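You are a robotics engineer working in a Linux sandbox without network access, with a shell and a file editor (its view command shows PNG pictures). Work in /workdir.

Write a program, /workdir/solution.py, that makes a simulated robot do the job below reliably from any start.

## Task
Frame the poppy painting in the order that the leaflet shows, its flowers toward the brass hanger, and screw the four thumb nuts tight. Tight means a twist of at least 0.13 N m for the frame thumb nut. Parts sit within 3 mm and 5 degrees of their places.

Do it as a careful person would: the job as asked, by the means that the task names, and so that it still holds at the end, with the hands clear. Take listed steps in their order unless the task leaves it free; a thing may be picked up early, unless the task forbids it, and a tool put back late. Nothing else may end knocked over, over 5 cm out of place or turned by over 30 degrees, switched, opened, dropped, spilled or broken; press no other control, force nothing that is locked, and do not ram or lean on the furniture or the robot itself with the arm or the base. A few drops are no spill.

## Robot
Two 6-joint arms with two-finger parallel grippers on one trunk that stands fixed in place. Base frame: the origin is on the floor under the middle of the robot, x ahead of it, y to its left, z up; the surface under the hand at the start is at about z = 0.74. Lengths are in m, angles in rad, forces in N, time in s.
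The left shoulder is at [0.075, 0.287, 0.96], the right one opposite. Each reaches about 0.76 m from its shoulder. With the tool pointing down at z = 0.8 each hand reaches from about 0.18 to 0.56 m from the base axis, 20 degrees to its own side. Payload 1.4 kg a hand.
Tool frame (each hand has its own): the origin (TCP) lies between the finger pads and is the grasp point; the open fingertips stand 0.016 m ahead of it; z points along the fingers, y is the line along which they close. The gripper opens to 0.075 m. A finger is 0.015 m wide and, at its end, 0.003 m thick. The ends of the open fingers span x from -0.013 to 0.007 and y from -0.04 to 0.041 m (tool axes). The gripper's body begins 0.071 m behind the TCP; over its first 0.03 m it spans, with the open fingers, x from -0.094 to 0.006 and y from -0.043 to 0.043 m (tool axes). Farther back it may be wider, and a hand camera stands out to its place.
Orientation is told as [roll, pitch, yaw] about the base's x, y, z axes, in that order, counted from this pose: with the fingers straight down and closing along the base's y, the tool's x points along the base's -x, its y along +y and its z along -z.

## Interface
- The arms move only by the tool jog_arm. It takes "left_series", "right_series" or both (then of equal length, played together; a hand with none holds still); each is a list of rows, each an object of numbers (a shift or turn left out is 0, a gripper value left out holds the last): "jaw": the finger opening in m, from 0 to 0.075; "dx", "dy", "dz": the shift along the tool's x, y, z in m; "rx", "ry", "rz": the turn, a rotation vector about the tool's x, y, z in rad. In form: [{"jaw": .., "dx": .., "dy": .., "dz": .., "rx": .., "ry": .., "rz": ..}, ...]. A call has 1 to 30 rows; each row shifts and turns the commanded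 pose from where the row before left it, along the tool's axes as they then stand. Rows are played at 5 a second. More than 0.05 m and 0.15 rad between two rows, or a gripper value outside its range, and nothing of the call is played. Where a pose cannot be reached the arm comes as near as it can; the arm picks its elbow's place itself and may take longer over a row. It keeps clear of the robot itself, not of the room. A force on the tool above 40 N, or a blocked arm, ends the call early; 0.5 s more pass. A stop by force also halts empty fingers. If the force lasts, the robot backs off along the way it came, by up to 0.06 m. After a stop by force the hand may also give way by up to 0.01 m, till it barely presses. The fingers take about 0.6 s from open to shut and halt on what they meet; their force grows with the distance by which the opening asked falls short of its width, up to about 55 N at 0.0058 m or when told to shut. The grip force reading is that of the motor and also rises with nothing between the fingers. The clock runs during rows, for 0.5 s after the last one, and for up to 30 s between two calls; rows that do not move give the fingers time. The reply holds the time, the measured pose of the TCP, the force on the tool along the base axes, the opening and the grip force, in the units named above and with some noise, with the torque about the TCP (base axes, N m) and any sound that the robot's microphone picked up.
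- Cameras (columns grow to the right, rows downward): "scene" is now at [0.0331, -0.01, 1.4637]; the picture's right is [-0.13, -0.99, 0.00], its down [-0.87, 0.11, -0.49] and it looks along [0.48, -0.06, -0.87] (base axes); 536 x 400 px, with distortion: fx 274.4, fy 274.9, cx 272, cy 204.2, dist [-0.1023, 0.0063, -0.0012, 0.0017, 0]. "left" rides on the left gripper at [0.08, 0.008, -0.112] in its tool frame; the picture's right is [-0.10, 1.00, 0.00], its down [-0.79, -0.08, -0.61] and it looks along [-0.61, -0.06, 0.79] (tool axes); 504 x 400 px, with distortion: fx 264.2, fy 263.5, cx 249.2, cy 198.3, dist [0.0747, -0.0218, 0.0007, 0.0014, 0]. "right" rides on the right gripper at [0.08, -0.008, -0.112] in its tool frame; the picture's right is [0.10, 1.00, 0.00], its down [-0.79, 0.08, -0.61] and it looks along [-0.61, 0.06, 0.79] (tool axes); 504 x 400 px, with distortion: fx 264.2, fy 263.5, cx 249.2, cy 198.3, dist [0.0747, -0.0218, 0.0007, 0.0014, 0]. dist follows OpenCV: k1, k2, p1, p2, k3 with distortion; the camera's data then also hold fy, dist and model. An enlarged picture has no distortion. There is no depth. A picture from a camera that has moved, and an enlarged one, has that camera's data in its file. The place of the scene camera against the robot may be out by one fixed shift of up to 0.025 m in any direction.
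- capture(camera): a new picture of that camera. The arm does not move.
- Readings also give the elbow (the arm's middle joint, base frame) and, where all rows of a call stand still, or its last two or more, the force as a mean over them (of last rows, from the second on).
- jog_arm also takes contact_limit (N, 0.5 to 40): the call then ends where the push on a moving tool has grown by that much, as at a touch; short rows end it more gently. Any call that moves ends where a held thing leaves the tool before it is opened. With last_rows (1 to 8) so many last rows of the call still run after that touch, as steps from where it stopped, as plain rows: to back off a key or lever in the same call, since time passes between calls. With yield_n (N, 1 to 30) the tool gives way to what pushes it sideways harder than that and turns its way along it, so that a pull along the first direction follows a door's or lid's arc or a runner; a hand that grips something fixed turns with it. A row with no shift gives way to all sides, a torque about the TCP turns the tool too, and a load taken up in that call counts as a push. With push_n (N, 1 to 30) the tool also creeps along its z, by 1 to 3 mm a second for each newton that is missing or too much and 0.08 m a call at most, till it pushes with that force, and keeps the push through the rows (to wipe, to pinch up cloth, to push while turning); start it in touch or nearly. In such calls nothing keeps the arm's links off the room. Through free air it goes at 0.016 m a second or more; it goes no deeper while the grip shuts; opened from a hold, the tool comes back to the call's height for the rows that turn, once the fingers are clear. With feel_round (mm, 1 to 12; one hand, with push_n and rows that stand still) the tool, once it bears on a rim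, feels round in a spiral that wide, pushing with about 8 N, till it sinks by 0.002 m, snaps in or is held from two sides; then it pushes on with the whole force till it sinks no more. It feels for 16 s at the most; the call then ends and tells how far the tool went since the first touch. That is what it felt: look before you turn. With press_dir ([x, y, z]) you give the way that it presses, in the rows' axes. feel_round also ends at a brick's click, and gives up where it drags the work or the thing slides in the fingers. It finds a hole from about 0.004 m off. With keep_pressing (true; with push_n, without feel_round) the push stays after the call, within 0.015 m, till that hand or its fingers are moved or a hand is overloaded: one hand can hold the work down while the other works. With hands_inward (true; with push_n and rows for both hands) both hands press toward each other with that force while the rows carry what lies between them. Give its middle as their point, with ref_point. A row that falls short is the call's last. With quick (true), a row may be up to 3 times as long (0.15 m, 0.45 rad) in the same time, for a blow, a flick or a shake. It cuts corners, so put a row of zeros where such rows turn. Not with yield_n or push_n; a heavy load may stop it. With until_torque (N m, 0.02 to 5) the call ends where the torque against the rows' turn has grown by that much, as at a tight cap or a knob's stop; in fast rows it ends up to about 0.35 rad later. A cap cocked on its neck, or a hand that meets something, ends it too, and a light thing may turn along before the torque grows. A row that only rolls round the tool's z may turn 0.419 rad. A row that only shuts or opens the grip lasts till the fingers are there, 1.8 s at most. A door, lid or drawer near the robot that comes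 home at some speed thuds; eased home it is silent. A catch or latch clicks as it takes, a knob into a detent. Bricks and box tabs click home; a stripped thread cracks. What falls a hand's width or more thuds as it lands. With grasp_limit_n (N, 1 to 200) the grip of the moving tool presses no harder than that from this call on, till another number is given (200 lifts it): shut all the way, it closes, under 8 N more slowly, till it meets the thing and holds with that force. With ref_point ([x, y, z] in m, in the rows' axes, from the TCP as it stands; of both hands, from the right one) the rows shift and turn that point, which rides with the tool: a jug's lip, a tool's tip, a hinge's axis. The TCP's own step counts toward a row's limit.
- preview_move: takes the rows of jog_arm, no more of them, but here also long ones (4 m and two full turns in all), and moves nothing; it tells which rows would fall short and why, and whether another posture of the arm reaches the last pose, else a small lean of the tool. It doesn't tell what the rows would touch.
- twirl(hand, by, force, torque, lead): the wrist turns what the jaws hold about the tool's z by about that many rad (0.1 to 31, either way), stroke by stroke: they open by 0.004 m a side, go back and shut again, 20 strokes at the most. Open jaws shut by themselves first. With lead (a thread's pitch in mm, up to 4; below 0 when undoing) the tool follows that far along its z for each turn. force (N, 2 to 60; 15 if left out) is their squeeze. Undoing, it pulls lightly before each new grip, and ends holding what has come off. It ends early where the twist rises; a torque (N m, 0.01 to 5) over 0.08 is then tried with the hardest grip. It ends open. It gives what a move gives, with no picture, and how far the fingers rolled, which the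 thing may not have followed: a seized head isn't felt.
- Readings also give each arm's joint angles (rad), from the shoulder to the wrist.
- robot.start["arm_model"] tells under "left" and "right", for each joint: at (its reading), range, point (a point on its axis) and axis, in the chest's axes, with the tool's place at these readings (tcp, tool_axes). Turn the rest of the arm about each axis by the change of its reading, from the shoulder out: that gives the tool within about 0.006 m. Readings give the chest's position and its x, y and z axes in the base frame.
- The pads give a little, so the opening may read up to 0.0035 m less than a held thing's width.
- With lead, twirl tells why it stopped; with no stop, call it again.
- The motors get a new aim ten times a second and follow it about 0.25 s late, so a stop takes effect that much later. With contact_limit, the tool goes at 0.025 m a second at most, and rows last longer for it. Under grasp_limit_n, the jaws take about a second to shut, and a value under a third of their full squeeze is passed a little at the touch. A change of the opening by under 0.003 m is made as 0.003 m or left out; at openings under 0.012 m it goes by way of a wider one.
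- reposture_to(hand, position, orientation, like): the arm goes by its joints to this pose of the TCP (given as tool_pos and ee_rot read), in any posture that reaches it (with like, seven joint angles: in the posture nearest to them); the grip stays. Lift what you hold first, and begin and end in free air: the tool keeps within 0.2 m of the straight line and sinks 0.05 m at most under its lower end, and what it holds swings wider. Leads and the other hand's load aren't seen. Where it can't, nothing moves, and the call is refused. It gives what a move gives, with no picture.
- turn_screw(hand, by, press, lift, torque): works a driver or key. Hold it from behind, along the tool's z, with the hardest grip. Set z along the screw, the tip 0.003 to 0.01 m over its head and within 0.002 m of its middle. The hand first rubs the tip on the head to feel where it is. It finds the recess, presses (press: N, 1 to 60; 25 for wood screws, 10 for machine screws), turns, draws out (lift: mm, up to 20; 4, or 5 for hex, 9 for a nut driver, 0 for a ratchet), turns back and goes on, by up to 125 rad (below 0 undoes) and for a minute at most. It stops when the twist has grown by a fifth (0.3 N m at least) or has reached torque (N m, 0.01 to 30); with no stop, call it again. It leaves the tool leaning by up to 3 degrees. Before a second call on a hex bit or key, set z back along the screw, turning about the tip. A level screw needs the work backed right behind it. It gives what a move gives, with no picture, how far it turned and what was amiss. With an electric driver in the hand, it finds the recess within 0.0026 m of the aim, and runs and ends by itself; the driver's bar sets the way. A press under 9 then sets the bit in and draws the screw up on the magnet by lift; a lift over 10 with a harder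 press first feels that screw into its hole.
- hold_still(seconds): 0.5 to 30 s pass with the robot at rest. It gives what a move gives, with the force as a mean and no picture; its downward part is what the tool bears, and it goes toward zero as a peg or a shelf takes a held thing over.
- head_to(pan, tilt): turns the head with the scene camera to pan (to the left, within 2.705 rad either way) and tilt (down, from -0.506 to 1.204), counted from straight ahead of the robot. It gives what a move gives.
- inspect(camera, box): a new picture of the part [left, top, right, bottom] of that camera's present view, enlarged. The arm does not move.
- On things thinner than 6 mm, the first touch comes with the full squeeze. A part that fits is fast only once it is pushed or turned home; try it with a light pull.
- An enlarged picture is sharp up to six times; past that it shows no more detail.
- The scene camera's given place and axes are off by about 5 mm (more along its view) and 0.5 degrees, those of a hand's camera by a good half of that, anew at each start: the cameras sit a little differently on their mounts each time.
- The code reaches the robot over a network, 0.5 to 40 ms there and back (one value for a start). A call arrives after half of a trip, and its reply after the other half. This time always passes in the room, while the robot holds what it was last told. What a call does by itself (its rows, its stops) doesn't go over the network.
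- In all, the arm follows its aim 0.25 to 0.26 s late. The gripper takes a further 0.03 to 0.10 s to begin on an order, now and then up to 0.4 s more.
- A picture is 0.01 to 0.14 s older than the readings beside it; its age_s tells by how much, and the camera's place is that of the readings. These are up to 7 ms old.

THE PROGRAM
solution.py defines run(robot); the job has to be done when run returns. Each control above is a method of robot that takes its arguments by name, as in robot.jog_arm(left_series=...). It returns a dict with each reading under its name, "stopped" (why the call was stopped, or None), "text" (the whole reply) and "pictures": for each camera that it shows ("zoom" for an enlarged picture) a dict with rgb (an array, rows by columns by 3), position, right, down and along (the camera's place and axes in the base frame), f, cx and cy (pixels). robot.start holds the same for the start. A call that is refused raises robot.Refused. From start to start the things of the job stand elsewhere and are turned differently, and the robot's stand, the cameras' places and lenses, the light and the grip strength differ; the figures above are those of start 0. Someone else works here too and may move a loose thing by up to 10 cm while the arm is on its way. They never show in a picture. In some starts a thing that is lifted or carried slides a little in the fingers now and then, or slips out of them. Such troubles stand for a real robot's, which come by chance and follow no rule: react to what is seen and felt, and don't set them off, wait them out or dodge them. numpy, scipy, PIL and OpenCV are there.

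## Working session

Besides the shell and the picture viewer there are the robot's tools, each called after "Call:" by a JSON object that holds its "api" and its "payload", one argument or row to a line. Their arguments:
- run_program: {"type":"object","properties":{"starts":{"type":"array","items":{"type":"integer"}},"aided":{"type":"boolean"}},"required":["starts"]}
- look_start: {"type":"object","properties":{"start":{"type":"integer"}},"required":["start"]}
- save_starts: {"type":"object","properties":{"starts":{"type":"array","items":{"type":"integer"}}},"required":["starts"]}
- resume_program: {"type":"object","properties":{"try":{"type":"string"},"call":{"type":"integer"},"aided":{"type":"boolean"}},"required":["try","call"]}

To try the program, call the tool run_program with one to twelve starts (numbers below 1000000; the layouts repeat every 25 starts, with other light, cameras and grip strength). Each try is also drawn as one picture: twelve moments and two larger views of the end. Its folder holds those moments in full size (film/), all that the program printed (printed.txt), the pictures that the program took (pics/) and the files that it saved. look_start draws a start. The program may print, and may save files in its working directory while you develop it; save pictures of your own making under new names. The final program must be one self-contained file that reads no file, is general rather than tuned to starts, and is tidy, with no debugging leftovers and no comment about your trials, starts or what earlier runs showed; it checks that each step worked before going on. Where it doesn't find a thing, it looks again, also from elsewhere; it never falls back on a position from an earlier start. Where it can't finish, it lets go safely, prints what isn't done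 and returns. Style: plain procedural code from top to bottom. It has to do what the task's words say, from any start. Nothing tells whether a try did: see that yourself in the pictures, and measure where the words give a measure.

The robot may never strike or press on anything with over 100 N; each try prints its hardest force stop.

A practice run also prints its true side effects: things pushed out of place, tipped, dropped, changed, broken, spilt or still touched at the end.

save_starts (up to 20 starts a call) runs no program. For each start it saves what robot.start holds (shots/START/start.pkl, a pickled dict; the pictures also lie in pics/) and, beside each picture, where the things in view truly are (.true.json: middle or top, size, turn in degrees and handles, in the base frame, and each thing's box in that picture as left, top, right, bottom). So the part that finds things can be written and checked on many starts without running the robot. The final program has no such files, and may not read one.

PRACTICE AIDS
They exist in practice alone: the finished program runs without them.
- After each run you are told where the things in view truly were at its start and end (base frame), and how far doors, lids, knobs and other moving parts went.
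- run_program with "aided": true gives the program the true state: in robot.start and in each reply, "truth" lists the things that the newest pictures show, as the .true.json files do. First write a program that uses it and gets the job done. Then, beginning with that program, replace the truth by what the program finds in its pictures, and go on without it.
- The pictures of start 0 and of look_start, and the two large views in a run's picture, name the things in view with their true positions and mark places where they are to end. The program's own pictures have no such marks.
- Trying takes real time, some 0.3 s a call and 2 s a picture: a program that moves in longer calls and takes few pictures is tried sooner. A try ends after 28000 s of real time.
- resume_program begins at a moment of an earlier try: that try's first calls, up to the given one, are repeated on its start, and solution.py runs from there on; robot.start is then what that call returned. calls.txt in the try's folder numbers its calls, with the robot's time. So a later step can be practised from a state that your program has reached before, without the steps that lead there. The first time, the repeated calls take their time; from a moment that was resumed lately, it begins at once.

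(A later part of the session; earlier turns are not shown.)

```bash
cd /workdir/dev; cat plan.py act.py
```

```text
# ---------------------------------------------------------------- what the hands can reach

TIP = 0.0168
FINGER = np.array([[-0.046, -0.093, 0.025], [-0.033, -0.053, 0.019], [-0.0135, -0.033, 0.011], [0.005, -0.016, 0.006],
                   [TIP, -0.005, 0.0035]])
LAYERS = ['painting', 'red', 'cream', 'gilt', 'pane', 'frame']
SEAT = {'painting': 0.008, 'red': 0.011, 'cream': 0.014, 'gilt': 0.017, 'pane': 0.020, 'frame': WALL_H}
OVERLAP, PINCH_JAW = 0.012, 0.026
DIPS, TILTS = np.radians([28, 33, 38, 44, 50]), np.radians([14, 18, 22, 27, 33])
RELEASES = np.array(list(itertools.product(DIPS[2:], (0.008, 0.013))))
STAND = dict(part('box', pose()), blocks=np.array([block(-0.3, 0.158, -0.43, 0.43, 0.7, 0.9, 'unsure')] + [
    block(-0.3, 0.135, s * 0.24, s * 0.36, 0.9, 1.05, 'unsure') for s in (1, -1)]))


def hand_points(jaw):
    """Points on the surface of the fingers, the gripper's body, its camera and the wrist, in tool axes."""
    points = []
    for z in np.r_[np.arange(TIP, -0.01, -0.005), -0.016, -0.024, -0.033, -0.046]:
        back, thick = (np.interp(z, FINGER[:, 0], FINGER[:, k]) for k in (1, 2))
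        points += itertools.product(np.linspace(back, 0.006, 2 + int(-back / 0.012)),
                                    [s * (jaw / 2 + y) for s in (1, -1) for y in (0, thick)], [z])
    half = max(0.045, 0.032 + jaw / 2)
    points += itertools.product(np.linspace(-0.094, 0.008, 6), np.linspace(-half, half, 3), (-0.055, -0.072, -0.09))
    points += itertools.product((0.066, 0.094), (-0.022, 0, 0.022), (-0.104, -0.132))
    points += [(-0.044 + 0.033 * np.cos(a), 0.033 * np.sin(a), z) for a in np.arange(8) * np.pi / 4
               for z in (-0.12, -0.15, -0.18, -0.21)]
    return np.array(points)


def solids(thing):
    """Low and high corners of boxes that enclose a part."""
    if thing['kind'] == 'pane':
        return np.array([[-SHEET_X, -SHEET_Y, 0, SHEET_X, SHEET_Y, THICK['pane']]])
    rods = [[x - r, y - r, z0, x + r, y + r, z1 + 0.002] for x, y, r, z0, z1, _ in thing['rods']]
    return np.array(list(thing['blocks'][:, :6]) + rods)


def distance(X, things, far=0.02):
    """How far points are from the nearest of the things, up to a limit."""
    flat_X = X.reshape(-1, 3)
    d = np.full(len(flat_X), far)
    for thing in things:
        boxes = solids(thing)
        low, high = boxes[:, :3].min(0), boxes[:, 3:].max(0)
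        corners = apply(thing['T'], list(itertools.product(*zip(low, high))))
        near = np.nonzero(flat_X[:, 2] < corners[:, 2].max() + far)[0]
        near = near[((flat_X[near, :2] > corners.min(0)[:2] - far) & (flat_X[near, :2] < corners.max(0)[:2] + far)).all(1)]
        P = apply(inv(thing['T']), flat_X[near])
        for b in boxes:
            outside = np.maximum(b[:3] - P, P - b[3:])
            d[near] = np.minimum(d[near], norm(np.maximum(outside, 0), axis=1) + np.minimum(outside.max(1), 0))
    return d.reshape(X.shape[:-1])


def clearance(poses, jaw, things):
    """The room round the hand at each pose. The farther a point is from the fingertips, the more it needs."""
    points = hand_points(jaw)
    X = apply_each(poses, points)
    above_table = np.where(points[:, 2] > 0.004, 0.002, 0) + X[..., 2] - TABLE
    return (np.minimum(distance(X, things), above_table) - 0.025 * (TIP - points[:, 2])).min(-1)


def ease(hand, stages):
    """How well candidates can be carried out, from 1 (easily) down to 0 and below (not at all).

    Each stage holds the candidates' tool poses, the jaws' opening and the things to keep clear of.
    """
    score = np.ones(np.broadcast_shapes(*[poses.shape[:-2] for poses, _, _ in stages]))
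    model, readings = W.arms[hand].model, []
    for poses, _, _ in stages:
        q, margin = inverse(hand, inv(base_error(hand, model)) @ poses)
        q = np.broadcast_to(q - model[:6], score.shape + (6,))
        margin = np.minimum(margin, np.minimum(q - LIMITS[:, 0], LIMITS[:, 1] - q).min(-1))
        score = np.minimum(score, (margin - 0.06) / 0.25)
        readings.append(q)
    for q, (poses, jaw, things) in zip(readings, stages):
        poses = np.broadcast_to(poses, score.shape + (4, 4))
        near = (score > 0) & (poses[..., 0, 3] < 0.4)
        room = distance(apply_each(forward(hand, q[near]), hand_points(jaw)), [STAND], 0.03).min(-1)
        score[near] = np.minimum(score[near], (room - 0.003) / 0.027)
        if things is not None:
            score[score > 0] = np.minimum(score[score > 0], clearance(poses[score > 0], jaw, things) / 0.002)
    return score


def edge_frame(side, half_x=SHEET_X, half_y=SHEET_Y):
    """The middle of one of a part's four lower edges, with x pointing inward."""
    return pose(R=rz(side * np.pi / 2)) @ pose([-(half_x, half_y)[side % 2], 0, 0])


def half_length(side):
    return (SHEET_X, SHEET_Y)[side % 2]


def border_grips(kind):
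    """Ways to take a part by its border from above: tool poses in the part's axes, with width and awkwardness."""
    grips = []
    size, spots, low = (FRAME_X, FRAME_Y), (0.0, -0.007, 0.007), 0.002
    if kind == 'back':
        widths, spots, low = (WALL_W, WALL_W), (-0.036, 0.036), 0.011
    elif kind == 'frame':
        widths, spots = (FRAME_X - WINDOW_X, FRAME_Y - WINDOW_Y), (0.0, -0.025, 0.025)
    else:
        widths, size, low = BORDER[kind], (SHEET_X, SHEET_Y), -0.0025
    for side, way, lean, spot in itertools.product(range(4), (1, -1), np.radians([-20, -5, 10, 20, 30, 38, 45]), spots):
        R, width = tool_axes(way * np.pi / 2, lean), widths[side % 2]
        tips = np.array([[x, 0, TIP] for x in (-0.005, 0.006)]) @ R.T
        G = pose([width / 2, spot - tips[:, 1].mean(), low - tips[:, 2].min()], R)
        grips.append(SimpleNamespace(T=edge_frame(side, *size) @ G, side=side, width=width,
                                     cost=0.3 * abs(lean - 0.2) + 3 * abs(spot) + 0.03 * (side % 2 == 0)))
    return grips


def tipped(side, tilt, roll=0.0):
    """A sheet raised at one side, and rolled, about a corner of its opposite edge."""
    corner = edge_frame(side) @ pose([2 * half_length(side), -np.sign(roll) * half_length(side + 1), 0])
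    return corner @ pose(R=spin(0, roll) @ spin(1, tilt)) @ inv(corner)


def under_edge(grip, dip, jaw, tilt=0.0):
    """An open pinch, turned down by dip, whose lower finger bears the edge of a sheet that is tipped by tilt."""
    edge = edge_frame(grip.side)
    raised = (tipped(grip.side, tilt) @ edge)[:3, 3] - edge[:3, 3]
    return shifted(edge @ pose(R=spin(1, dip)) @ pose([0, 0, max(jaw / 2 - grip.G[2, 3], 0)]) @ grip.G, raised)


def scoop(grip, dip, back=0.0):
    """The open pinch with its lower fingertip just over the table, under the edge of a sheet on its rest."""
    T = under_edge(grip, dip, PINCH_JAW)
    low = apply(T, hand_points(PINCH_JAW)[:8])[:, 2].min()
    return shifted(T, UP * min(0.0015 - REST_H - low, 0) - back * edge_frame(grip.side)[:3, 0])


def letting_go(kind, side, high):
    """The tilt at which a sheet's edge, and the fingertip under it, is so high over the wall."""
    return np.arcsin((WALL_H + high - SEAT[kind]) / (2 * half_length(side)))


@functools.lru_cache
def pinch_grips(kind):
    """Ways to take a sheet by its faces. G is the tool's pose in the axes of the edge that is held.

    With each go the poses, in the sheet's axes, to scoop it up, to carry it tipped and to let go of it.
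    """
    grips = []
    for side, top, slant, spot in itertools.product(range(4), (1, -1), np.arange(-4, 5) * 0.2, np.arange(-2, 3) * 0.0125):
        R = rz(slant) @ np.array([[0, 0, 1], [top, 0, 0], [0, top, 0]])
        G = pose([OVERLAP, spot, THICK[kind] / 2] - TIP * R[:, 2], R)
        grip = SimpleNamespace(T=edge_frame(side) @ G, G=G, side=side, cost=0.4 * abs(slant) + 8 * abs(spot))
        grip.scoops = [scoop(grip, dip) for dip in DIPS]
        grip.carries = [tipped(side, tilt) @ grip.T for tilt in TILTS]
        grip.releases = [under_edge(grip, dip, 0.02, letting_go(kind, side, high)) for dip, high in RELEASES]
        grips.append(grip)
    return grips


def best_of(score, choices, cost):
    best = (score - cost).argmax(1)
    return score[np.arange(len(score)), best], choices[best]


def pinch_picks(hand, grips, T, things):
    """For each grip, the ease of picking a sheet up, the dip to scoop with and the tilt to close at."""
    low, high = T @ np.array([g.scoops for g in grips]), T @ np.array([g.carries for g in grips])
    out = shifted(low, -0.018 * (T @ np.array([edge_frame(g.side) for g in grips]))[:, None, :3, 0])
    a, dips = best_of(ease(hand, [(low, PINCH_JAW, things), (out, PINCH_JAW, things), (shifted(out, 0.04 * UP), 0, None)]),
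                      DIPS, 0.4 * DIPS)
    b, tilts = best_of(ease(hand, [(high, 0.006, things), (shifted(high, 0.04 * UP), 0, None)]), TILTS, 0.4 * TILTS)
    return np.minimum(a, b), dips, tilts


def pinch_places(hand, grips, seat, things):
    """For each grip, the ease of laying a sheet in, the tilt to come in at, and the dip and height to let go with."""
    low, high = seat @ np.array([g.releases for g in grips]), seat @ np.array([g.carries for g in grips])
    a, ends = best_of(ease(hand, [(low, 0.02, things), (low @ pose([0, 0, -0.025]), 0, None)]), RELEASES,
                      0.4 * np.abs(RELEASES[:, 0] - 0.78) + 40 * RELEASES[:, 1])
    b, tilts = best_of(ease(hand, [(shifted(high, -0.003 * UP), 0.013, things), (shifted(high, 0.04 * UP), 0, None)]),
                       TILTS, 0.4 * TILTS)
    return np.minimum(a, b), tilts, *ends.T


def border_places(hand, grips, T, things):
    """For each grip, the ease of having the open fingers round the border of a part at a pose."""
    score = np.zeros(len(grips))
    for width in {g.width for g in grips}:
        some = np.array([g.width == width for g in grips])
        G = T @ np.array([g.T for g in grips])[some]
        score[some] = ease(hand, [(G, width + 0.009, things), (shifted(G, 0.05 * UP), 0, None)])
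    return (score,)


def border_picks(hand, grips, T, things):
    """The same for picking up, where the fingertips may also come to stand on what the part lies on."""
    free, standing = (border_places(hand, grips, shifted(T, up * UP), things)[0] for up in (0, 0.004))
    return (np.maximum(free, 0.5 * standing),)


def pushes(side, spot, start):
    """Shut fingers in a gap of the wall, start outside the pocket: tool poses in the back's axes, and their awkwardness."""
    z = np.arange(TIP, -0.006, -0.001)
    back, thick = (np.interp(z, FINGER[:, 0], FINGER[:, k]) for k in (1, 2))
    tips = np.vstack([np.column_stack([x + 0 * z, s * thick, z]) for x in (back, 0.006) for s in (1, -1)])
    poses, costs = [], []
    for heading, lean in itertools.product(np.arange(24) * np.pi / 12, (0.0, 0.2, 0.4, 0.6, 0.75)):
        R = tool_axes(heading, lean)
        X = tips @ R.T
        height = X[:, 2] - X[:, 2].min()
        lead = X[height < 0.006][X[height < 0.006, 0].argmax()]
        poses.append(pose([-start - lead[0], spot - X[height < 0.006, 1].mean(), WALL_H - 0.004 - X[:, 2].min()], R))
        costs.append(100 * (lead[0] - X[height < 0.002, 0].max()) + 0.2 * abs(lean - 0.3))
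    return edge_frame(side) @ np.array(poses), np.array(costs)


# ---------------------------------------------------------------- going about

PARK = {'left': pose([0.21, 0.35, 1.0], tool_axes(0.3, 0.25)), 'right': pose([0.19, -0.47, 1.0], tool_axes(-0.9, 0.25))}


def obstacles(but=()):
    return scenery(but) + W.room


def corners_of(name):
    boxes = solids(W.parts[name])
    return np.array(list(itertools.product(*zip(boxes[:, :3].min(0), boxes[:, 3:].max(0)))))


def place_of(name):
    return W.parts[name]['T'][:3, 3]


def bearing(hand, point):
    return np.arctan2(*(point - shoulder(hand))[1::-1])


def reach_to(hand, points):
    return norm((points - shoulder(hand))[..., :2], axis=-1)


def way_to(hand, T):
    """A swing by the joints to a pose, raised on the way as far as hand and load need to pass over things."""
    arm = W.arms[hand]
    start, end = arm.goal, joints_for(hand, T)[0]
    rough = [forward(hand, start + (end - start) * s) for s in np.linspace(0, 1, 9)]
    length = sum(max(norm(gap(a, b)[:3]), 0.33 * norm(gap(a, b)[3:])) for a, b in zip(rough, rough[1:]))
    share = np.linspace(0, 1, int(length / (0.025 if arm.load else 0.035)) + 4)
    eased = 0.5 * share + 0.5 * share ** 2 * (3 - 2 * share)
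    poses = np.array([modelled(hand, start + (end - start) * s, 0, arm.model) for s in eased])
    points = hand_points(arm.jaw)
    things = obstacles(arm.load[:1] if arm.load else ()) + [dict(STAND, T=shifted(base_error(hand, arm.model), [0.01, 0, 0]))]
    if arm.load:
        low, high = corners_of(arm.load[0])[[0, -1]]
        spread = np.stack(np.meshgrid(*[np.linspace(a, b, n) for a, b, n in zip(low, high, (11, 9, 2))]), -1)
        points = np.vstack([points, apply(arm.load[1], spread.reshape(-1, 3))])
    X = apply_each(poses, points)
    lifts = np.arange(0, 0.16, 0.015)
    room = np.array([np.minimum(distance(X + lift * UP, things), X[..., 2] + lift - TABLE - 0.015).min(1) for lift in lifts])
    wanted = np.minimum(0.018, np.interp(share, [0, 0.25, 0.75, 1], [room[0, 0], 0.018, 0.018, room[0, -1]]))
    lift = lifts[np.minimum(room - wanted + 0.001, 0).argmax(0)]
    lift = np.array([(lift - 0.015 * np.abs(np.arange(len(lift)) - k)).max() for k in range(len(lift))])
    path = [joints_for(hand, shifted(P, up * UP))[0] for P, up in zip(poses, lift)]
    path += [joints_for(hand, shifted(T, up * UP))[0] for up in np.arange(lift[-1] - 0.015, -0.001, -0.015)]
    trail('travel', hand, T[:3, 3] * 1000, lift=lift.max(), room=(room - wanted).max(0).min(), margin=joints_for(hand, T)[1])
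    return path


def travel(hand, T, jaw=None):
    arm = W.arms[hand]
    arm.fix = np.eye(4)
    for _ in range(2):
        if arm.adrift:
            renew_aim(hand)
        stop = follow(hand, way_to(hand, T), jaw)
        if stop != 'out of reach':
            break
    if stop:
        raise Setback(f'the {hand} arm was stopped on its way')
    take_up_miss(hand, 0.6)


def rise(hand, height, step=0.012):
    line(hand, shifted(intended(hand), height * UP), step)


def park(hand, aside=0.0):
    """Take a hand out of the scene camera's way. One that holds something only turns aside."""
    arm, T = W.arms[hand], tool(hand)
    if arm.load:
        angle = (0.45 if hand == 'left' else -0.6) * abs(aside) - 0.6 * (hand == 'right') - bearing(hand, T[:3, 3])
        travel(hand, about(shoulder(hand), rz(angle), max(0.86 - T[2, 3], 0) * UP) @ T)
    elif aside or not arm.parked:
        travel(hand, about(shoulder(hand), rz(SIDE[hand] * aside)) @ PARK[hand], OPEN)
        arm.parked = not aside


def use(hand):
    park('left' if hand == 'right' else 'right')
    W.last = hand


def located(hand, view):
    """A hand's picture, with the camera where it is now known to be."""
    return dict(view, T=tool(hand) @ W.arms[hand].camera)


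def fit_part(name, T, views, spread, reaches, pivot=(0, 0, 0)):
    """Lay a part's outline on the pictures, from a pose. spread holds how far it may move along and about its own axes."""
    axes = np.kron(np.eye(2), T[:3, :3])
    covariance = axes @ np.diag(np.maximum(spread, 1e-5) ** 2) @ axes.T
    motion, share, count, _ = align(views, [dict(W.parts[name], T=T)], scenery([name]), apply(T, pivot), covariance, reaches)
    return SimpleNamespace(T=motion @ T, share=share, count=count)


def accept(name, fit, views):
    """Take a fit for a part's pose if enough of the outline was found. Returns that share, or 0."""
    trail('refit', name, gap(W.parts[name]['T'], fit.T) * 1000, share=fit.share, count=fit.count, views=views, things=([dict(W.parts[name], T=fit.T)], scenery([name])))
    if fit.share < 0.4 or fit.count < 20:
        return 0.0
    W.parts[name]['T'] = fit.T
    return fit.share


def refit(name, views, spread, reaches=(8, 5, 3, 2), pivot=(0, 0, 0)):
    return accept(name, fit_part(name, W.parts[name]['T'], views, spread, reaches, pivot), views)


def seek(name, view, axes, spans, blur=3):
    """The pose of a part that fits a picture best, out of six ranges along and about the axes of a pose."""
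    return best_motion(view, [W.parts[name]], scenery([name]), axes, spans, blur) @ W.parts[name]['T']


def sight(hand, name):
    """Look with a hand's camera, and make the hand's pose agree with a part's."""
    view = capture(hand)
    locate(hand, view, [name])
    return located(hand, view)


def first_sight(hand, name):
    """After a journey, find the hand's pose among all parts and make sure that this one is still there."""
    arm, thing, view = W.arms[hand], W.parts[name], capture(hand)
    before, spread = (arm.fix, thing['T']), [0.005, 0.005, 0, 0, 0, 0.04]
    if not locate(hand, view, wide=0.04):
        locate(hand, view)
    refit(name, [located(hand, view)], spread, (12, 8, 5, 3))
    share = locate(hand, view, [name])
    if share < 0.75:
        first, (arm.fix, thing['T']) = (arm.fix, thing['T']), before
        carry_loads()
        shown = outline(located(hand, view), [thing], scenery([name]))[0]
        axes = pose(shown.mean(0) if len(shown) else place_of(name), thing['T'][:3, :3])
        thing['T'] = seek(name, located(hand, view), axes, [(0.024, 0.003)] * 2 + [(0, 1)] * 3 + [(0.19, 0.03)])
        refit(name, [located(hand, view)], spread, (10, 6, 4, 3), apply(inv(thing['T']), axes[:3, 3]))
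        if locate(hand, view, [name]) < max(share + 0.05, 0.6):
            arm.fix, thing['T'] = first
            carry_loads()
            if not share:
                raise Setback(f'the {name} is not where it was')
        else:
            trail('SOUGHT', name, gap(before[1], thing['T']) * 1000)
    return located(hand, view)


def hold(hand, name):
    W.arms[hand].load = (name, inv(tool(hand)) @ W.parts[name]['T'])


def grasp(hand, width, force):
    """Shut the fingers on something of this width."""
    arm = W.arms[hand]
    set_jaw(hand, 0.0, 6, grasp_limit_n=force)
    arm.taken = tool(hand)
    trail('jaw', arm.jaw, width, _T['last'][hand + '_grip_force'])
    if not -0.004 < arm.jaw - width < 0.003:
        raise Setback('the fingers did not close on the part')


def grip_border(hand, name, T, width, force):
    """Come down over a border, to the tool pose T in the part's axes, and take hold of it."""
    def over(height=0.014):
        return shifted(W.parts[name]['T'] @ T, height * UP)

    use(hand)
    travel(hand, over(0.045), width + 0.01)
    first_sight(hand, name)
    settle(hand, over, 0.02 * UP, lambda: norm(miss_of(hand, over())[:2]) < 0.002, lambda: sight(hand, name), 3)
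    W.touched.add(name)
    line(hand, over(0), 0.004)
    trail('at grip', miss_of(hand, over(0)) * 1000)
    grasp(hand, width, force)
    hold(hand, name)


def back_off(hand):
    """Open an empty hand a little and take it up, away from whatever it touches."""
    arm = W.arms[hand]
    if arm.load and arm.load[0] == 'back':
        arm.load = None
    if not arm.load and tool(hand)[2, 3] < 0.84:
        set_jaw(hand, min(max(arm.jaw + 0.012, PINCH_JAW), OPEN), 3)
        line(hand, intended(hand) @ pose([0, 0, -0.025]), 0.005)
    if tool(hand)[2, 3] < 0.84:
        rise(hand, 0.85 - tool(hand)[2, 3])


def put_back(hand):
    """Put what a hand holds down where it was taken."""
    arm = W.arms[hand]
    back_off(hand)
    if arm.load:
        travel(hand, shifted(arm.taken, 0.04 * UP))
        line(hand, arm.taken, 0.005)
        arm.load = None
        back_off(hand)
```

```bash
cd /workdir/dev; cat find.py shove.py
```

```text
# ---------------------------------------------------------------- finding the parts on the table

CELL, MAP_LEVEL = 0.002, TABLE + REST_H + 0.003
GRID = np.stack(np.meshgrid(np.arange(0.13, 0.9, CELL), np.arange(-0.66, 0.62, CELL), indexing='ij'), -1)


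def from_above(views, z):
    """The table seen from above at a height: the log of each cell's colour over the bare table's."""
    X = np.dstack([GRID, np.full(GRID.shape[:2], z)])
    image, best = np.zeros(X.shape, np.float32), np.zeros(X.shape[:2])
    for view in views:
        uv, size = project(view, X), np.array(view['rgb'].shape[1::-1])
        merit = view['f'][0] * np.clip(np.minimum(uv, size - 1 - uv).min(-1), 0, 30)
        colour = np.log(sample(cv2.GaussianBlur(view['rgb'], (0, 0), 0.6), uv) + 4)
        both = (merit > 0) & (best > 0) & (image[..., 1] > 4.2)
        if both.any():
            colour += np.median((image - colour)[both], 0)
        image, best = np.where((merit > best)[..., None], colour, image), np.maximum(best, merit)
    x, y = GRID[..., 0] - 0.5, GRID[..., 1]
    waves = np.stack([1 + 0 * x, x, y, x * x, x * y, y * y], -1)
    middle = (np.abs(x) < 0.25) & (np.abs(y) < 0.42)
    table = np.median(image[middle], 0)
    for limit in (0.25, 0.16, 0.12):
        change = image - table
        bare = (np.abs(change.mean(-1)) < limit) & (np.ptp(change, axis=-1) < limit) & (np.abs(y) < 0.55) & (x < 0.35)
        table = waves @ np.linalg.lstsq(waves[bare][::7], image[bare][::7], rcond=None)[0]
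    return (image - table).astype(np.float32)


def evidence(image):
    """How much each cell looks like each material, from 0 to 1."""
    r, g, b = np.moveaxis(image, -1, 0)
    green = g - r - cv2.medianBlur(g - r, 5)
    return {'red': ramp(r - g, 0.55, 0.85), 'yellow': ramp(g - b, 0.45, 0.8), 'blue': ramp(b - r, 0.8, 1.2),
            'white': ramp(b, -0.05, 0.15) * ramp(b - r, 0.05, 0.14),
            'walnut': ramp(-g, 0.45, 0.75) * ramp(r - g, 0.05, 0.2) * ramp(g - r, -0.8, -0.6),
            'green': ramp(green, 0.02, 0.1) * ramp(g - r, 0.02, 0.1)}


def cells_in(T, cells=GRID):
    """The sizes of the x and the y of cells, in a part's axes."""
    return np.moveaxis(np.abs((cells - T[:2, 3]) @ T[:2, :2]), -1, 0)


def pattern(kind, yaw):
    """Weights that sum a part's material where it should be, less where it should not."""
    half = int((0.03 if kind == 'nut' else 0.135) / CELL)
    x, y = cells_in(pose(R=rz(yaw)), (np.stack(np.mgrid[-half:half + 1, -half:half + 1], -1)) * CELL)
    large = kind in ('frame', 'back')
    depth = np.minimum((FRAME_X if large else SHEET_X) - x, (FRAME_Y if large else SHEET_Y) - y)
    width = {'frame': 0.028, 'back': WALL_W, 'pane': 0.003, 'painting': 0.02}.get(kind) or BORDER.get(kind, [1])[0]
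    if kind == 'nut':
        depth = NUT_R - np.hypot(x, y)
    on = (depth > -0.001) & (depth < width)
    outside, inside = (depth < -0.004) & (depth > -0.012), (depth > width + 0.004) & (depth < width + 0.018)
    if kind == 'back':
        gaps = (x < GAP_X) | (y < GAP_Y)
        on, inside = on & ~gaps, (depth > 0) & ((x < GAP_X - 0.005) | (y < GAP_Y - 0.005)) & (depth < width)
    if kind == 'painting':
        on, inside = depth > 0, inside & False
    return (on / on.sum() - 0.7 * outside / outside.sum() - 0.7 * inside / max(inside.sum(), 1)).astype(np.float32)


def covered(T, half_x, half_y):
    x, y = cells_in(T)
    return (x < half_x) & (y < half_y)


MATERIAL = {'frame': 'walnut', 'back': 'walnut', 'red': 'red', 'gilt': 'yellow', 'cream': 'white', 'painting': 'white',
            'pane': 'green', 'nut': 'yellow'}


def spot(kind, maps, z, allowed=True):
    """The pose at which a part's pattern fits best, and how well, from 0 to 1."""
    best = (0.0, pose())
    for yaw in [0.0] if kind == 'nut' else np.radians(np.arange(0, 180, 2 if kind == 'pane' else 4)):
        score = cv2.filter2D(maps[MATERIAL[kind]], -1, pattern(kind, yaw), borderType=cv2.BORDER_CONSTANT) * allowed
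        k = np.unravel_index(score.argmax(), score.shape)
        if score[k] > best[0]:
            best = (score[k], flat(*GRID[k], z, yaw))
    return best


def upright(kind, T, maps, image):
    """The pose turned so that its y points to the hanger or the flowers, and how clearly that shows."""
    if kind == 'back':
        tabs = [maps['yellow'][covered(T @ pose([0, s * (FRAME_Y + 0.014), 0]), 0.014, 0.014)].mean() for s in (1, -1)]
        lead = (tabs[0] - tabs[1]) / 0.15
        if kind in W.parts:
            lead += 0.6 * np.sign(W.parts[kind]['T'][:3, 0] @ T[:3, 0])
    else:
        inside = covered(T, SHEET_X - 0.008, SHEET_Y - 0.008)
        r, g, b = (image[inside] - np.median(image[inside], 0)).T
        y = (GRID[inside] - T[:2, 3]) @ T[:2, 1]
        lead = np.subtract(*[np.average(y, weights=w + 1e-6) for w in (ramp(r - g, 0.2, 0.5), ramp(g - (r + b) / 2, 0.03, 0.1) * (g > r))]) / 0.008
    return T @ flat(0, 0, 0, np.pi * (lead < 0)), abs(lead)


def footprint(name, margin):
    low, high = corners_of(name)[[0, -1]]
    return covered(W.parts[name]['T'] @ pose((low + high) / 2), *(high - low)[:2] / 2 + margin)


def find_room(maps, free):
    """What the arms keep clear of: the side wall, the leaflet and other people's things."""
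    widest = max(apply(W.parts[n]['T'], corners_of(n))[:, 1].max() for n in W.parts)
    room = W.room[:2]
    if not room:
        paper = cv2.morphologyEx(((maps['white'] > 0.5) & free).astype(np.uint8), cv2.MORPH_CLOSE, np.ones((9, 9)))
        paper = cv2.morphologyEx(paper, cv2.MORPH_OPEN, np.ones((7, 45)))
        foot = np.where(paper * (GRID[..., 0] > 0.5) * (np.abs(GRID[..., 1]) < 0.42), GRID[..., 0], 0.9).min(0)
        x, y = foot.min(), GRID[0, foot < foot.min() + 0.04, 1]
        room = [box(pose(), -0.3, 1, max(0.43, widest + 0.02), 1, 0.7, 1.5),
                box(pose([x - 0.003, 0, TABLE], ry(0.45)), 0, 0.1, y.min() - 0.01, y.max() + 0.01, 0, 0.3)]
    free &= (GRID[..., 0] < room[1]['T'][0, 3]) | (GRID[..., 1] < room[1]['blocks'][0, 1])
    bright = cv2.dilate(((maps['red'] + maps['blue'] > 0.5) & free).astype(np.uint8), np.ones((3, 3)))
    count, labels = cv2.connectedComponents(bright)
    for k in range(1, count):
        middle, size, angle = cv2.minAreaRect(GRID[labels == k].astype(np.float32))
        if min(size) > 0.018:
            a, b = np.array(size) / 2 + 0.02 * np.eye(2)[np.argmax(size)]
            room.append(box(flat(*middle, TABLE, np.radians(angle)), -a, a, -b, b, 0, 0.022))
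    return room


def views_of(name, T, views):
    """The enlarged views that show most of a part at a pose."""
    X = apply(T, corners_of(name))
    shown = np.array([in_view(view, project(view, X), 4).mean() for view in views])
    return [views[k] for k in np.argsort(-shown)[:1 if shown.max() == 1 else 3] if shown[k] > 0] or views


def on_ray(points, z):
    """Where the scene camera's rays through points are at a height."""
    eye = W.scene['T'][:3, 3]
    return eye + (points - eye) * (z - eye[2]) / (points[..., 2:] - eye[2])


def level_scene(views):
    """Correct the scene camera's height and tilt until the parts, by their apparent sizes, lie on the table."""
    middle, rows, heights = np.array([0.45, 0.0, TABLE]), list(np.diag([0.1, 0.25, 0.25])), [0.0] * 3
    for name in ['back'] + LAYERS:
        thing = W.parts[name]
        motion, share, _, _ = align(views_of(name, thing['T'], views), [thing], scenery([name]), thing['T'][:3, 3],
                                    [0.02, 0.02, 0.02, 1e-5, 1e-5, 0.04], (10, 6, 3, 2))
        place = (motion @ thing['T'])[:3, 3]
        rows.append(share * np.r_[1, place[:2] - middle[:2]])
        heights.append(share * (place[2] - thing['T'][2, 3]))
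    up, slope_x, slope_y = np.linalg.lstsq(np.array(rows), heights, rcond=None)[0]
    trail('level', np.array(heights[3:]) * 1000, np.array([up, slope_x, slope_y]) * 1000)
    before, after = W.scene['T'], inv(about(middle, turn([slope_y, -slope_x, 0]), up * UP)) @ W.scene['T']
    for thing in scenery():
        uv = project(dict(W.scene, T=before), thing['T'][:3, 3])
        thing['T'] = pose(on_level(dict(W.scene, T=after), uv, thing['T'][2, 3]), thing['T'][:3, :3])
    for view in views + [W.scene]:
        view['T'] = after
    W.scene_fix = W.scene_fix @ inv(before) @ after


def dropped(name, T):
    """A pose moved along the scene camera's ray to where the part comes to rest on something."""
    underside = lattice((1, 0.05), (1, 0.05), (0, 1)) * corners_of(name)[-1]
    if name != 'painting':
        underside = underside[distance(underside + 0.001 * UP, [part(name, pose())]) < 0.001]
    poses = pose(on_ray(T[:3, 3], TABLE + np.arange(0.08, -0.001, -0.0005)[:, None]), T[:3, :3])
    X = apply_each(poses, underside)
    return poses[(np.minimum(distance(X, obstacles([name])), X[..., 2] - TABLE).min(1) < 0.0002).argmax()]


def find_fallen(name, maps):
    """Place a layer that has left its rest. It may lie tilted, on whatever is there. Returns whether it shows."""
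    last, material = W.parts[name]['T'], MATERIAL[name]
    middle, spots = np.r_[last[:2, 3], 0], []
    for tilt in lattice((0.17, 0.17), (0.17, 0.17), (0, 1)):
        plane = about(middle, turn(tilt), MAP_LEVEL * UP)
        cells = (on_ray(apply(plane, np.dstack([GRID, 0 * GRID[..., 0]])), MAP_LEVEL)[..., :2] - GRID[0, 0]) / CELL
        score, T = spot(name, {material: sample(maps[material], cells[..., ::-1])}, 0, norm(GRID - middle[:2], axis=-1) < 0.15)
        spots.append((score, dropped(name, plane @ T @ flat(0, 0, 0, np.pi * (T[:3, 0] @ last[:3, 0] < 0)))))
    spots.sort(key=lambda found: -found[0])
    view = enlarge('scene', apply(spots[0][1], corners_of(name)), 0.2)
    fits = [fit_part(name, last, [view], [0.002, 0.002, 0.001, 0.02, 0.02, 0.02], (6, 4, 3, 2))]
    for _, T in spots[:5]:
        T = fit_part(name, T, [view], [0.006, 0.006, 0.004, 0.1, 0.1, 0.06], (16, 11, 7, 4, 3)).T
        fits.append(fit_part(name, dropped(name, T), [view], [0.001, 0.001, 0.001, 0.02, 0.02, 0.01], (5, 3, 2)))
    trail('FALLEN', name, [round(float(s[0]), 2) for s in spots], [round(float(f.share), 2) for f in fits])
    best = max(fits, key=lambda fit: fit.share + 0.05 * (fit is fits[0]))
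    trail('fallen at', best.T[:3, 3] * 1000, np.degrees(yaw_of(best.T)), np.degrees(np.arccos(min(best.T[2, 2], 1))))
    true_pose(name)
    return accept(name, best, [view])


def find_parts(views):
    """Place the back and the layers that are still to be laid. Returns the names of those that did not show."""
    image, spots, missing = from_above([W.scene] + views, MAP_LEVEL), {}, []
    maps, free = evidence(image), GRID[..., 0] < 0.78
    names = [n for n in ('frame', 'back', 'red', 'gilt', 'cream', 'painting', 'pane') if n == 'back' or n not in W.touched]
    for name in names:
        score, T = spot('frame' if 'frame' in W.laid else name, maps, TABLE + REST_H * (name in THICK), free)
        if 'frame' in W.laid:
            T[:2, 3] = on_ray(np.r_[T[:2, 3], MAP_LEVEL], TABLE + FRAME_TOP - 0.004)[:2]
        if name in ('back', 'painting'):
            T, lead = upright(name, T, maps, image)
            score *= lead > 0.5
        trail('spot', name, T[:2, 3] * 1000, np.degrees(yaw_of(T)), score=score)
        if score > (0.2 if name == 'pane' else 0.45):
            spots[name] = T
            W.parts.setdefault(name, part(name, T))
            free &= ~covered(T, *corners_of(name)[0, :2] * -1 + 0.03)
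    if not set(names) <= set(W.parts):
        return [name for name in names if name not in spots]
    if 'pane rest' not in W.parts:
        level_scene(views)
        level_scene(views)
    for name in names:
        fits = [fit_part(name, T, views_of(name, T, views), [0.004, 0.004, 0, 0, 0, 0.03], (8, 5, 3, 2))
                for T in [W.parts[name]['T']] + ([spots[name]] if name in spots else [])]
        best = max(fits, key=lambda fit: fit.share)
        if not accept(name, best, views_of(name, best.T, views)):
            missing.append(name)
        if name in THICK:
            W.parts[name + ' rest'] = part('rest', shifted(W.parts[name]['T'], -REST_H * UP))
    return missing + [n for n in LAYERS if n in W.touched and n not in W.laid + held() and not find_fallen(n, maps)]


def stud(k, height=FRAME_TOP):
    return apply(W.parts['back']['T'], SQUARE[k] * [STUD_X, STUD_Y, 0] + height * UP)


def loose_nuts():
    return [name for name in W.parts if W.parts[name]['kind'] == 'nut' and name not in held()]


def find_nuts(views):
    """Place the loose nuts, and what else stands about. Returns the names of the nuts that did not show."""
    for name in loose_nuts():
        del W.parts[name]
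    middle, B, eye = 0.009, W.parts['back']['T'], W.scene['T'][:3, 3]
    maps = evidence(from_above([W.scene] + views, TABLE + middle))
    free = ~np.any([footprint(n, 0.008) for n in W.parts if W.parts[n]['kind'] != 'rest'], 0)
    W.room = find_room(maps, free)
    ground, names = scenery(held()), [f'nut {k}' for k in range(4) if f'nut {k}' not in held()][len(W.turned):]
    if 'frame' in W.laid:
        free |= footprint('back', 0.008)
        ground.append(box(B, -SHEET_X, SHEET_X, -SHEET_Y, SHEET_Y, 0, SEAT['pane'] + THICK['pane']))
        brass = [stud(k) for k in W.turned] + [place_of(n) for n in held()] + [apply(B, [0, FRAME_Y + 0.012, -middle])]
        for foot in brass:
            free &= norm(GRID - on_ray(foot + middle * UP, TABLE + middle)[:2], axis=-1) > 0.018
    for name in names:
        score, T = spot('nut', maps, TABLE + middle, free)
        trail('spot nut', T[:2, 3] * 1000, score=score)
        if score > 0.45:
            free &= norm(GRID - T[:2, 3], axis=-1) > 0.018
            ray = T[:3, 3] - eye
            foot = eye - middle * UP + ray * trace(ground, eye - middle * UP, ray[None])[0]
            W.parts[name] = part('nut', pose(foot))
            refit(name, views_of(name, pose(foot), views), [0.003, 0.003, 0, 0, 0, 0], (5, 3, 2))
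    return [name for name in names if name not in W.parts]


def survey():
    """Find everything in the scene camera's pictures. If something does not show, look from elsewhere."""
    for aside, pan, tilt in ((0, -0.1, 1.04), (0.12, -0.3, 1.15), (-0.35, 0.1, 0.95), (0, -0.1, 1.04)):
        for hand in SIDE:
            park(hand, aside)
        W.robot.head_to(pan=pan, tilt=tilt)
        W.scene = view_of(W.robot.capture(camera='scene')['pictures']['scene'])
        W.scene['T'] = W.scene['T'] @ W.scene_fix
        views = [enlarge('scene', [x, y, TABLE + 0.01] + SQUARE * [0.18, 0.19, 0])
                 for x in (0.34, 0.66) for y in (0.29, -0.08, -0.45)]
        missing = find_parts(views)
        unknown = [name for name in missing if name not in W.parts]
        missing += [] if unknown else find_nuts(views)
        trail('SURVEY', missing, views=[W.scene], things=(scenery(), []))
        if not missing:
            break
    if unknown:
        raise Setback('cannot find the ' + ', the '.join(unknown))


# ---------------------------------------------------------------- sliding the back to where the hands can work

SLIDE_STEP = np.array([0.0125, 0.0125, np.pi / 24])


def route(ending, judge):
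    """The cheapest way to slide the back between the other things, as poses.

    ending gives a cost for stopping at each of many poses, and judge a further one for the best place at each turn.
    """
    B = W.parts['back']['T']
    axes = [np.arange(-16, 9), np.arange(-20, 21), np.arange(-24, 24)]
    x, y, yaw = np.moveaxis(np.stack(np.meshgrid(*axes, indexing='ij'), -1) * SLIDE_STEP + [*B[:2, 3], yaw_of(B)], -1, 0)
    poses = pose(np.stack([x, y, TABLE + 0 * x], -1), spin(2, yaw))
    free = np.min([distance(np.dstack([GRID, np.full(GRID.shape[:2], TABLE + z)]), obstacles(['back']) + [STAND])
                   for z in (0.005, 0.0155)], 0).astype(np.float32)
    foot = np.vstack([lattice((0.5, 1 / 16), (0.5, 1 / 12)) * [2 * FRAME_X, 2 * FRAME_Y],
                      [[s * 0.012, FRAME_Y + 0.024] for s in (1, -1)]])
    room = np.zeros(x.shape)
    for k in range(x.shape[2]):
        cells = (poses[:, :, k, None, :2, 3] + foot @ poses[0, 0, k, :2, :2].T - GRID[0, 0]) / CELL
        room[:, :, k] = sample(free, cells[..., ::-1]).min(-1)
    nearest = np.minimum(*[reach_to(hand, poses[..., :3, 3]) for hand in SIDE])
    toll = 1 + 4 * (np.maximum(0.018 - room, 0) / 0.012) ** 3 + (np.maximum(nearest - 0.59, 0) / 0.015) ** 2
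    index, links = np.arange(x.size).reshape(x.shape), []
    for move in itertools.product((-1, 0, 1), repeat=3):
        a, b = index[1:-1, 1:-1].ravel(), np.roll(index, move, (0, 1, 2))[1:-1, 1:-1].ravel()
        links.append([norm(move * SLIDE_STEP * [1, 1, 0.08]) * (toll.flat[a] + toll.flat[b]) / 2, a, b])
    weights, a, b = map(np.concatenate, zip(*links))
    cost, before = dijkstra(sparse.csr_matrix((weights, (a, b)), (x.size,) * 2), True, index[16, 20, 24], True)
    cost = cost.reshape(x.shape) + ending(poses) + 0.03 * toll
    ends = [index[..., k].flat[cost[..., k].argmin()] for k in range(0, x.shape[2], 2)]
    path = [min(ends, key=lambda end: cost.flat[end] + judge(poses.reshape(-1, 4, 4)[end]))]
    while before[path[-1]] >= 0:
        path.append(before[path[-1]])
    path = np.column_stack([x.flat[path[::-1]], y.flat[path[::-1]], np.unwrap(yaw.flat[path[::-1]])])
    path[1:-1] = (path[:-2] + 2 * path[1:-1] + path[2:]) / 4
    return np.array([flat(px, py, TABLE, angle) for px, py, angle in path])


def longest_slide(path):
    """The hand and the grip that can follow a path farthest, and the number of its poses."""
    framed = 'frame' in W.laid
    grips = border_grips('frame' if framed else 'back')
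    G = np.array([shifted(grip.T, WALL_H * framed * UP) for grip in grips])
    costs, best = np.array([grip.cost for grip in grips]), (-1, None, None, 0, 0)
    for hand in SIDE:
        poses = path @ G[:, None]
        score = ease(hand, [(poses, grips[0].width + 0.01, obstacles(['back'])), (shifted(poses, 0.04 * UP), 0, None)])
        score = np.minimum.accumulate(score, 1)
        merit = np.where(score > 0.1, np.arange(len(path)) + 2 * score - 2 * costs[:, None] + 0.5 * (hand == W.last), -1)
        k, last = np.unravel_index(merit.argmax(), merit.shape)
        if merit[k, last] > best[0]:
            best = (merit[k, last], hand, G[k], grips[k].width, last + 1)
    return best[1:]


def slide_back(ending, judge):
    """Slide the back, empty or framed, in as many grips as it takes, to where the cost of ending is low."""
    for _ in range(5):
        path = route(ending, judge)
        hand, G, width, count = longest_slide(path)
        trail('SLIDE', hand, count, len(path), path[-1][:2, 3] * 1000, np.degrees(yaw_of(path[-1])))
        if count < 2:
            return
        grip_border(hand, 'back', G, width, 40)
        through(hand, [T for A, B in zip(path, path[1:count]) for T in steps(A @ G, B @ G, 0.012)])
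        set_jaw(hand, width + 0.01, 3)
        W.arms[hand].load = None
        W.parts['back']['T'] = flat(*place_of('back')[:2], TABLE, yaw_of(W.parts['back']['T']))
        rise(hand, 0.05)
        survey()
        true_pose('back')
        if count == len(path):
            return
```

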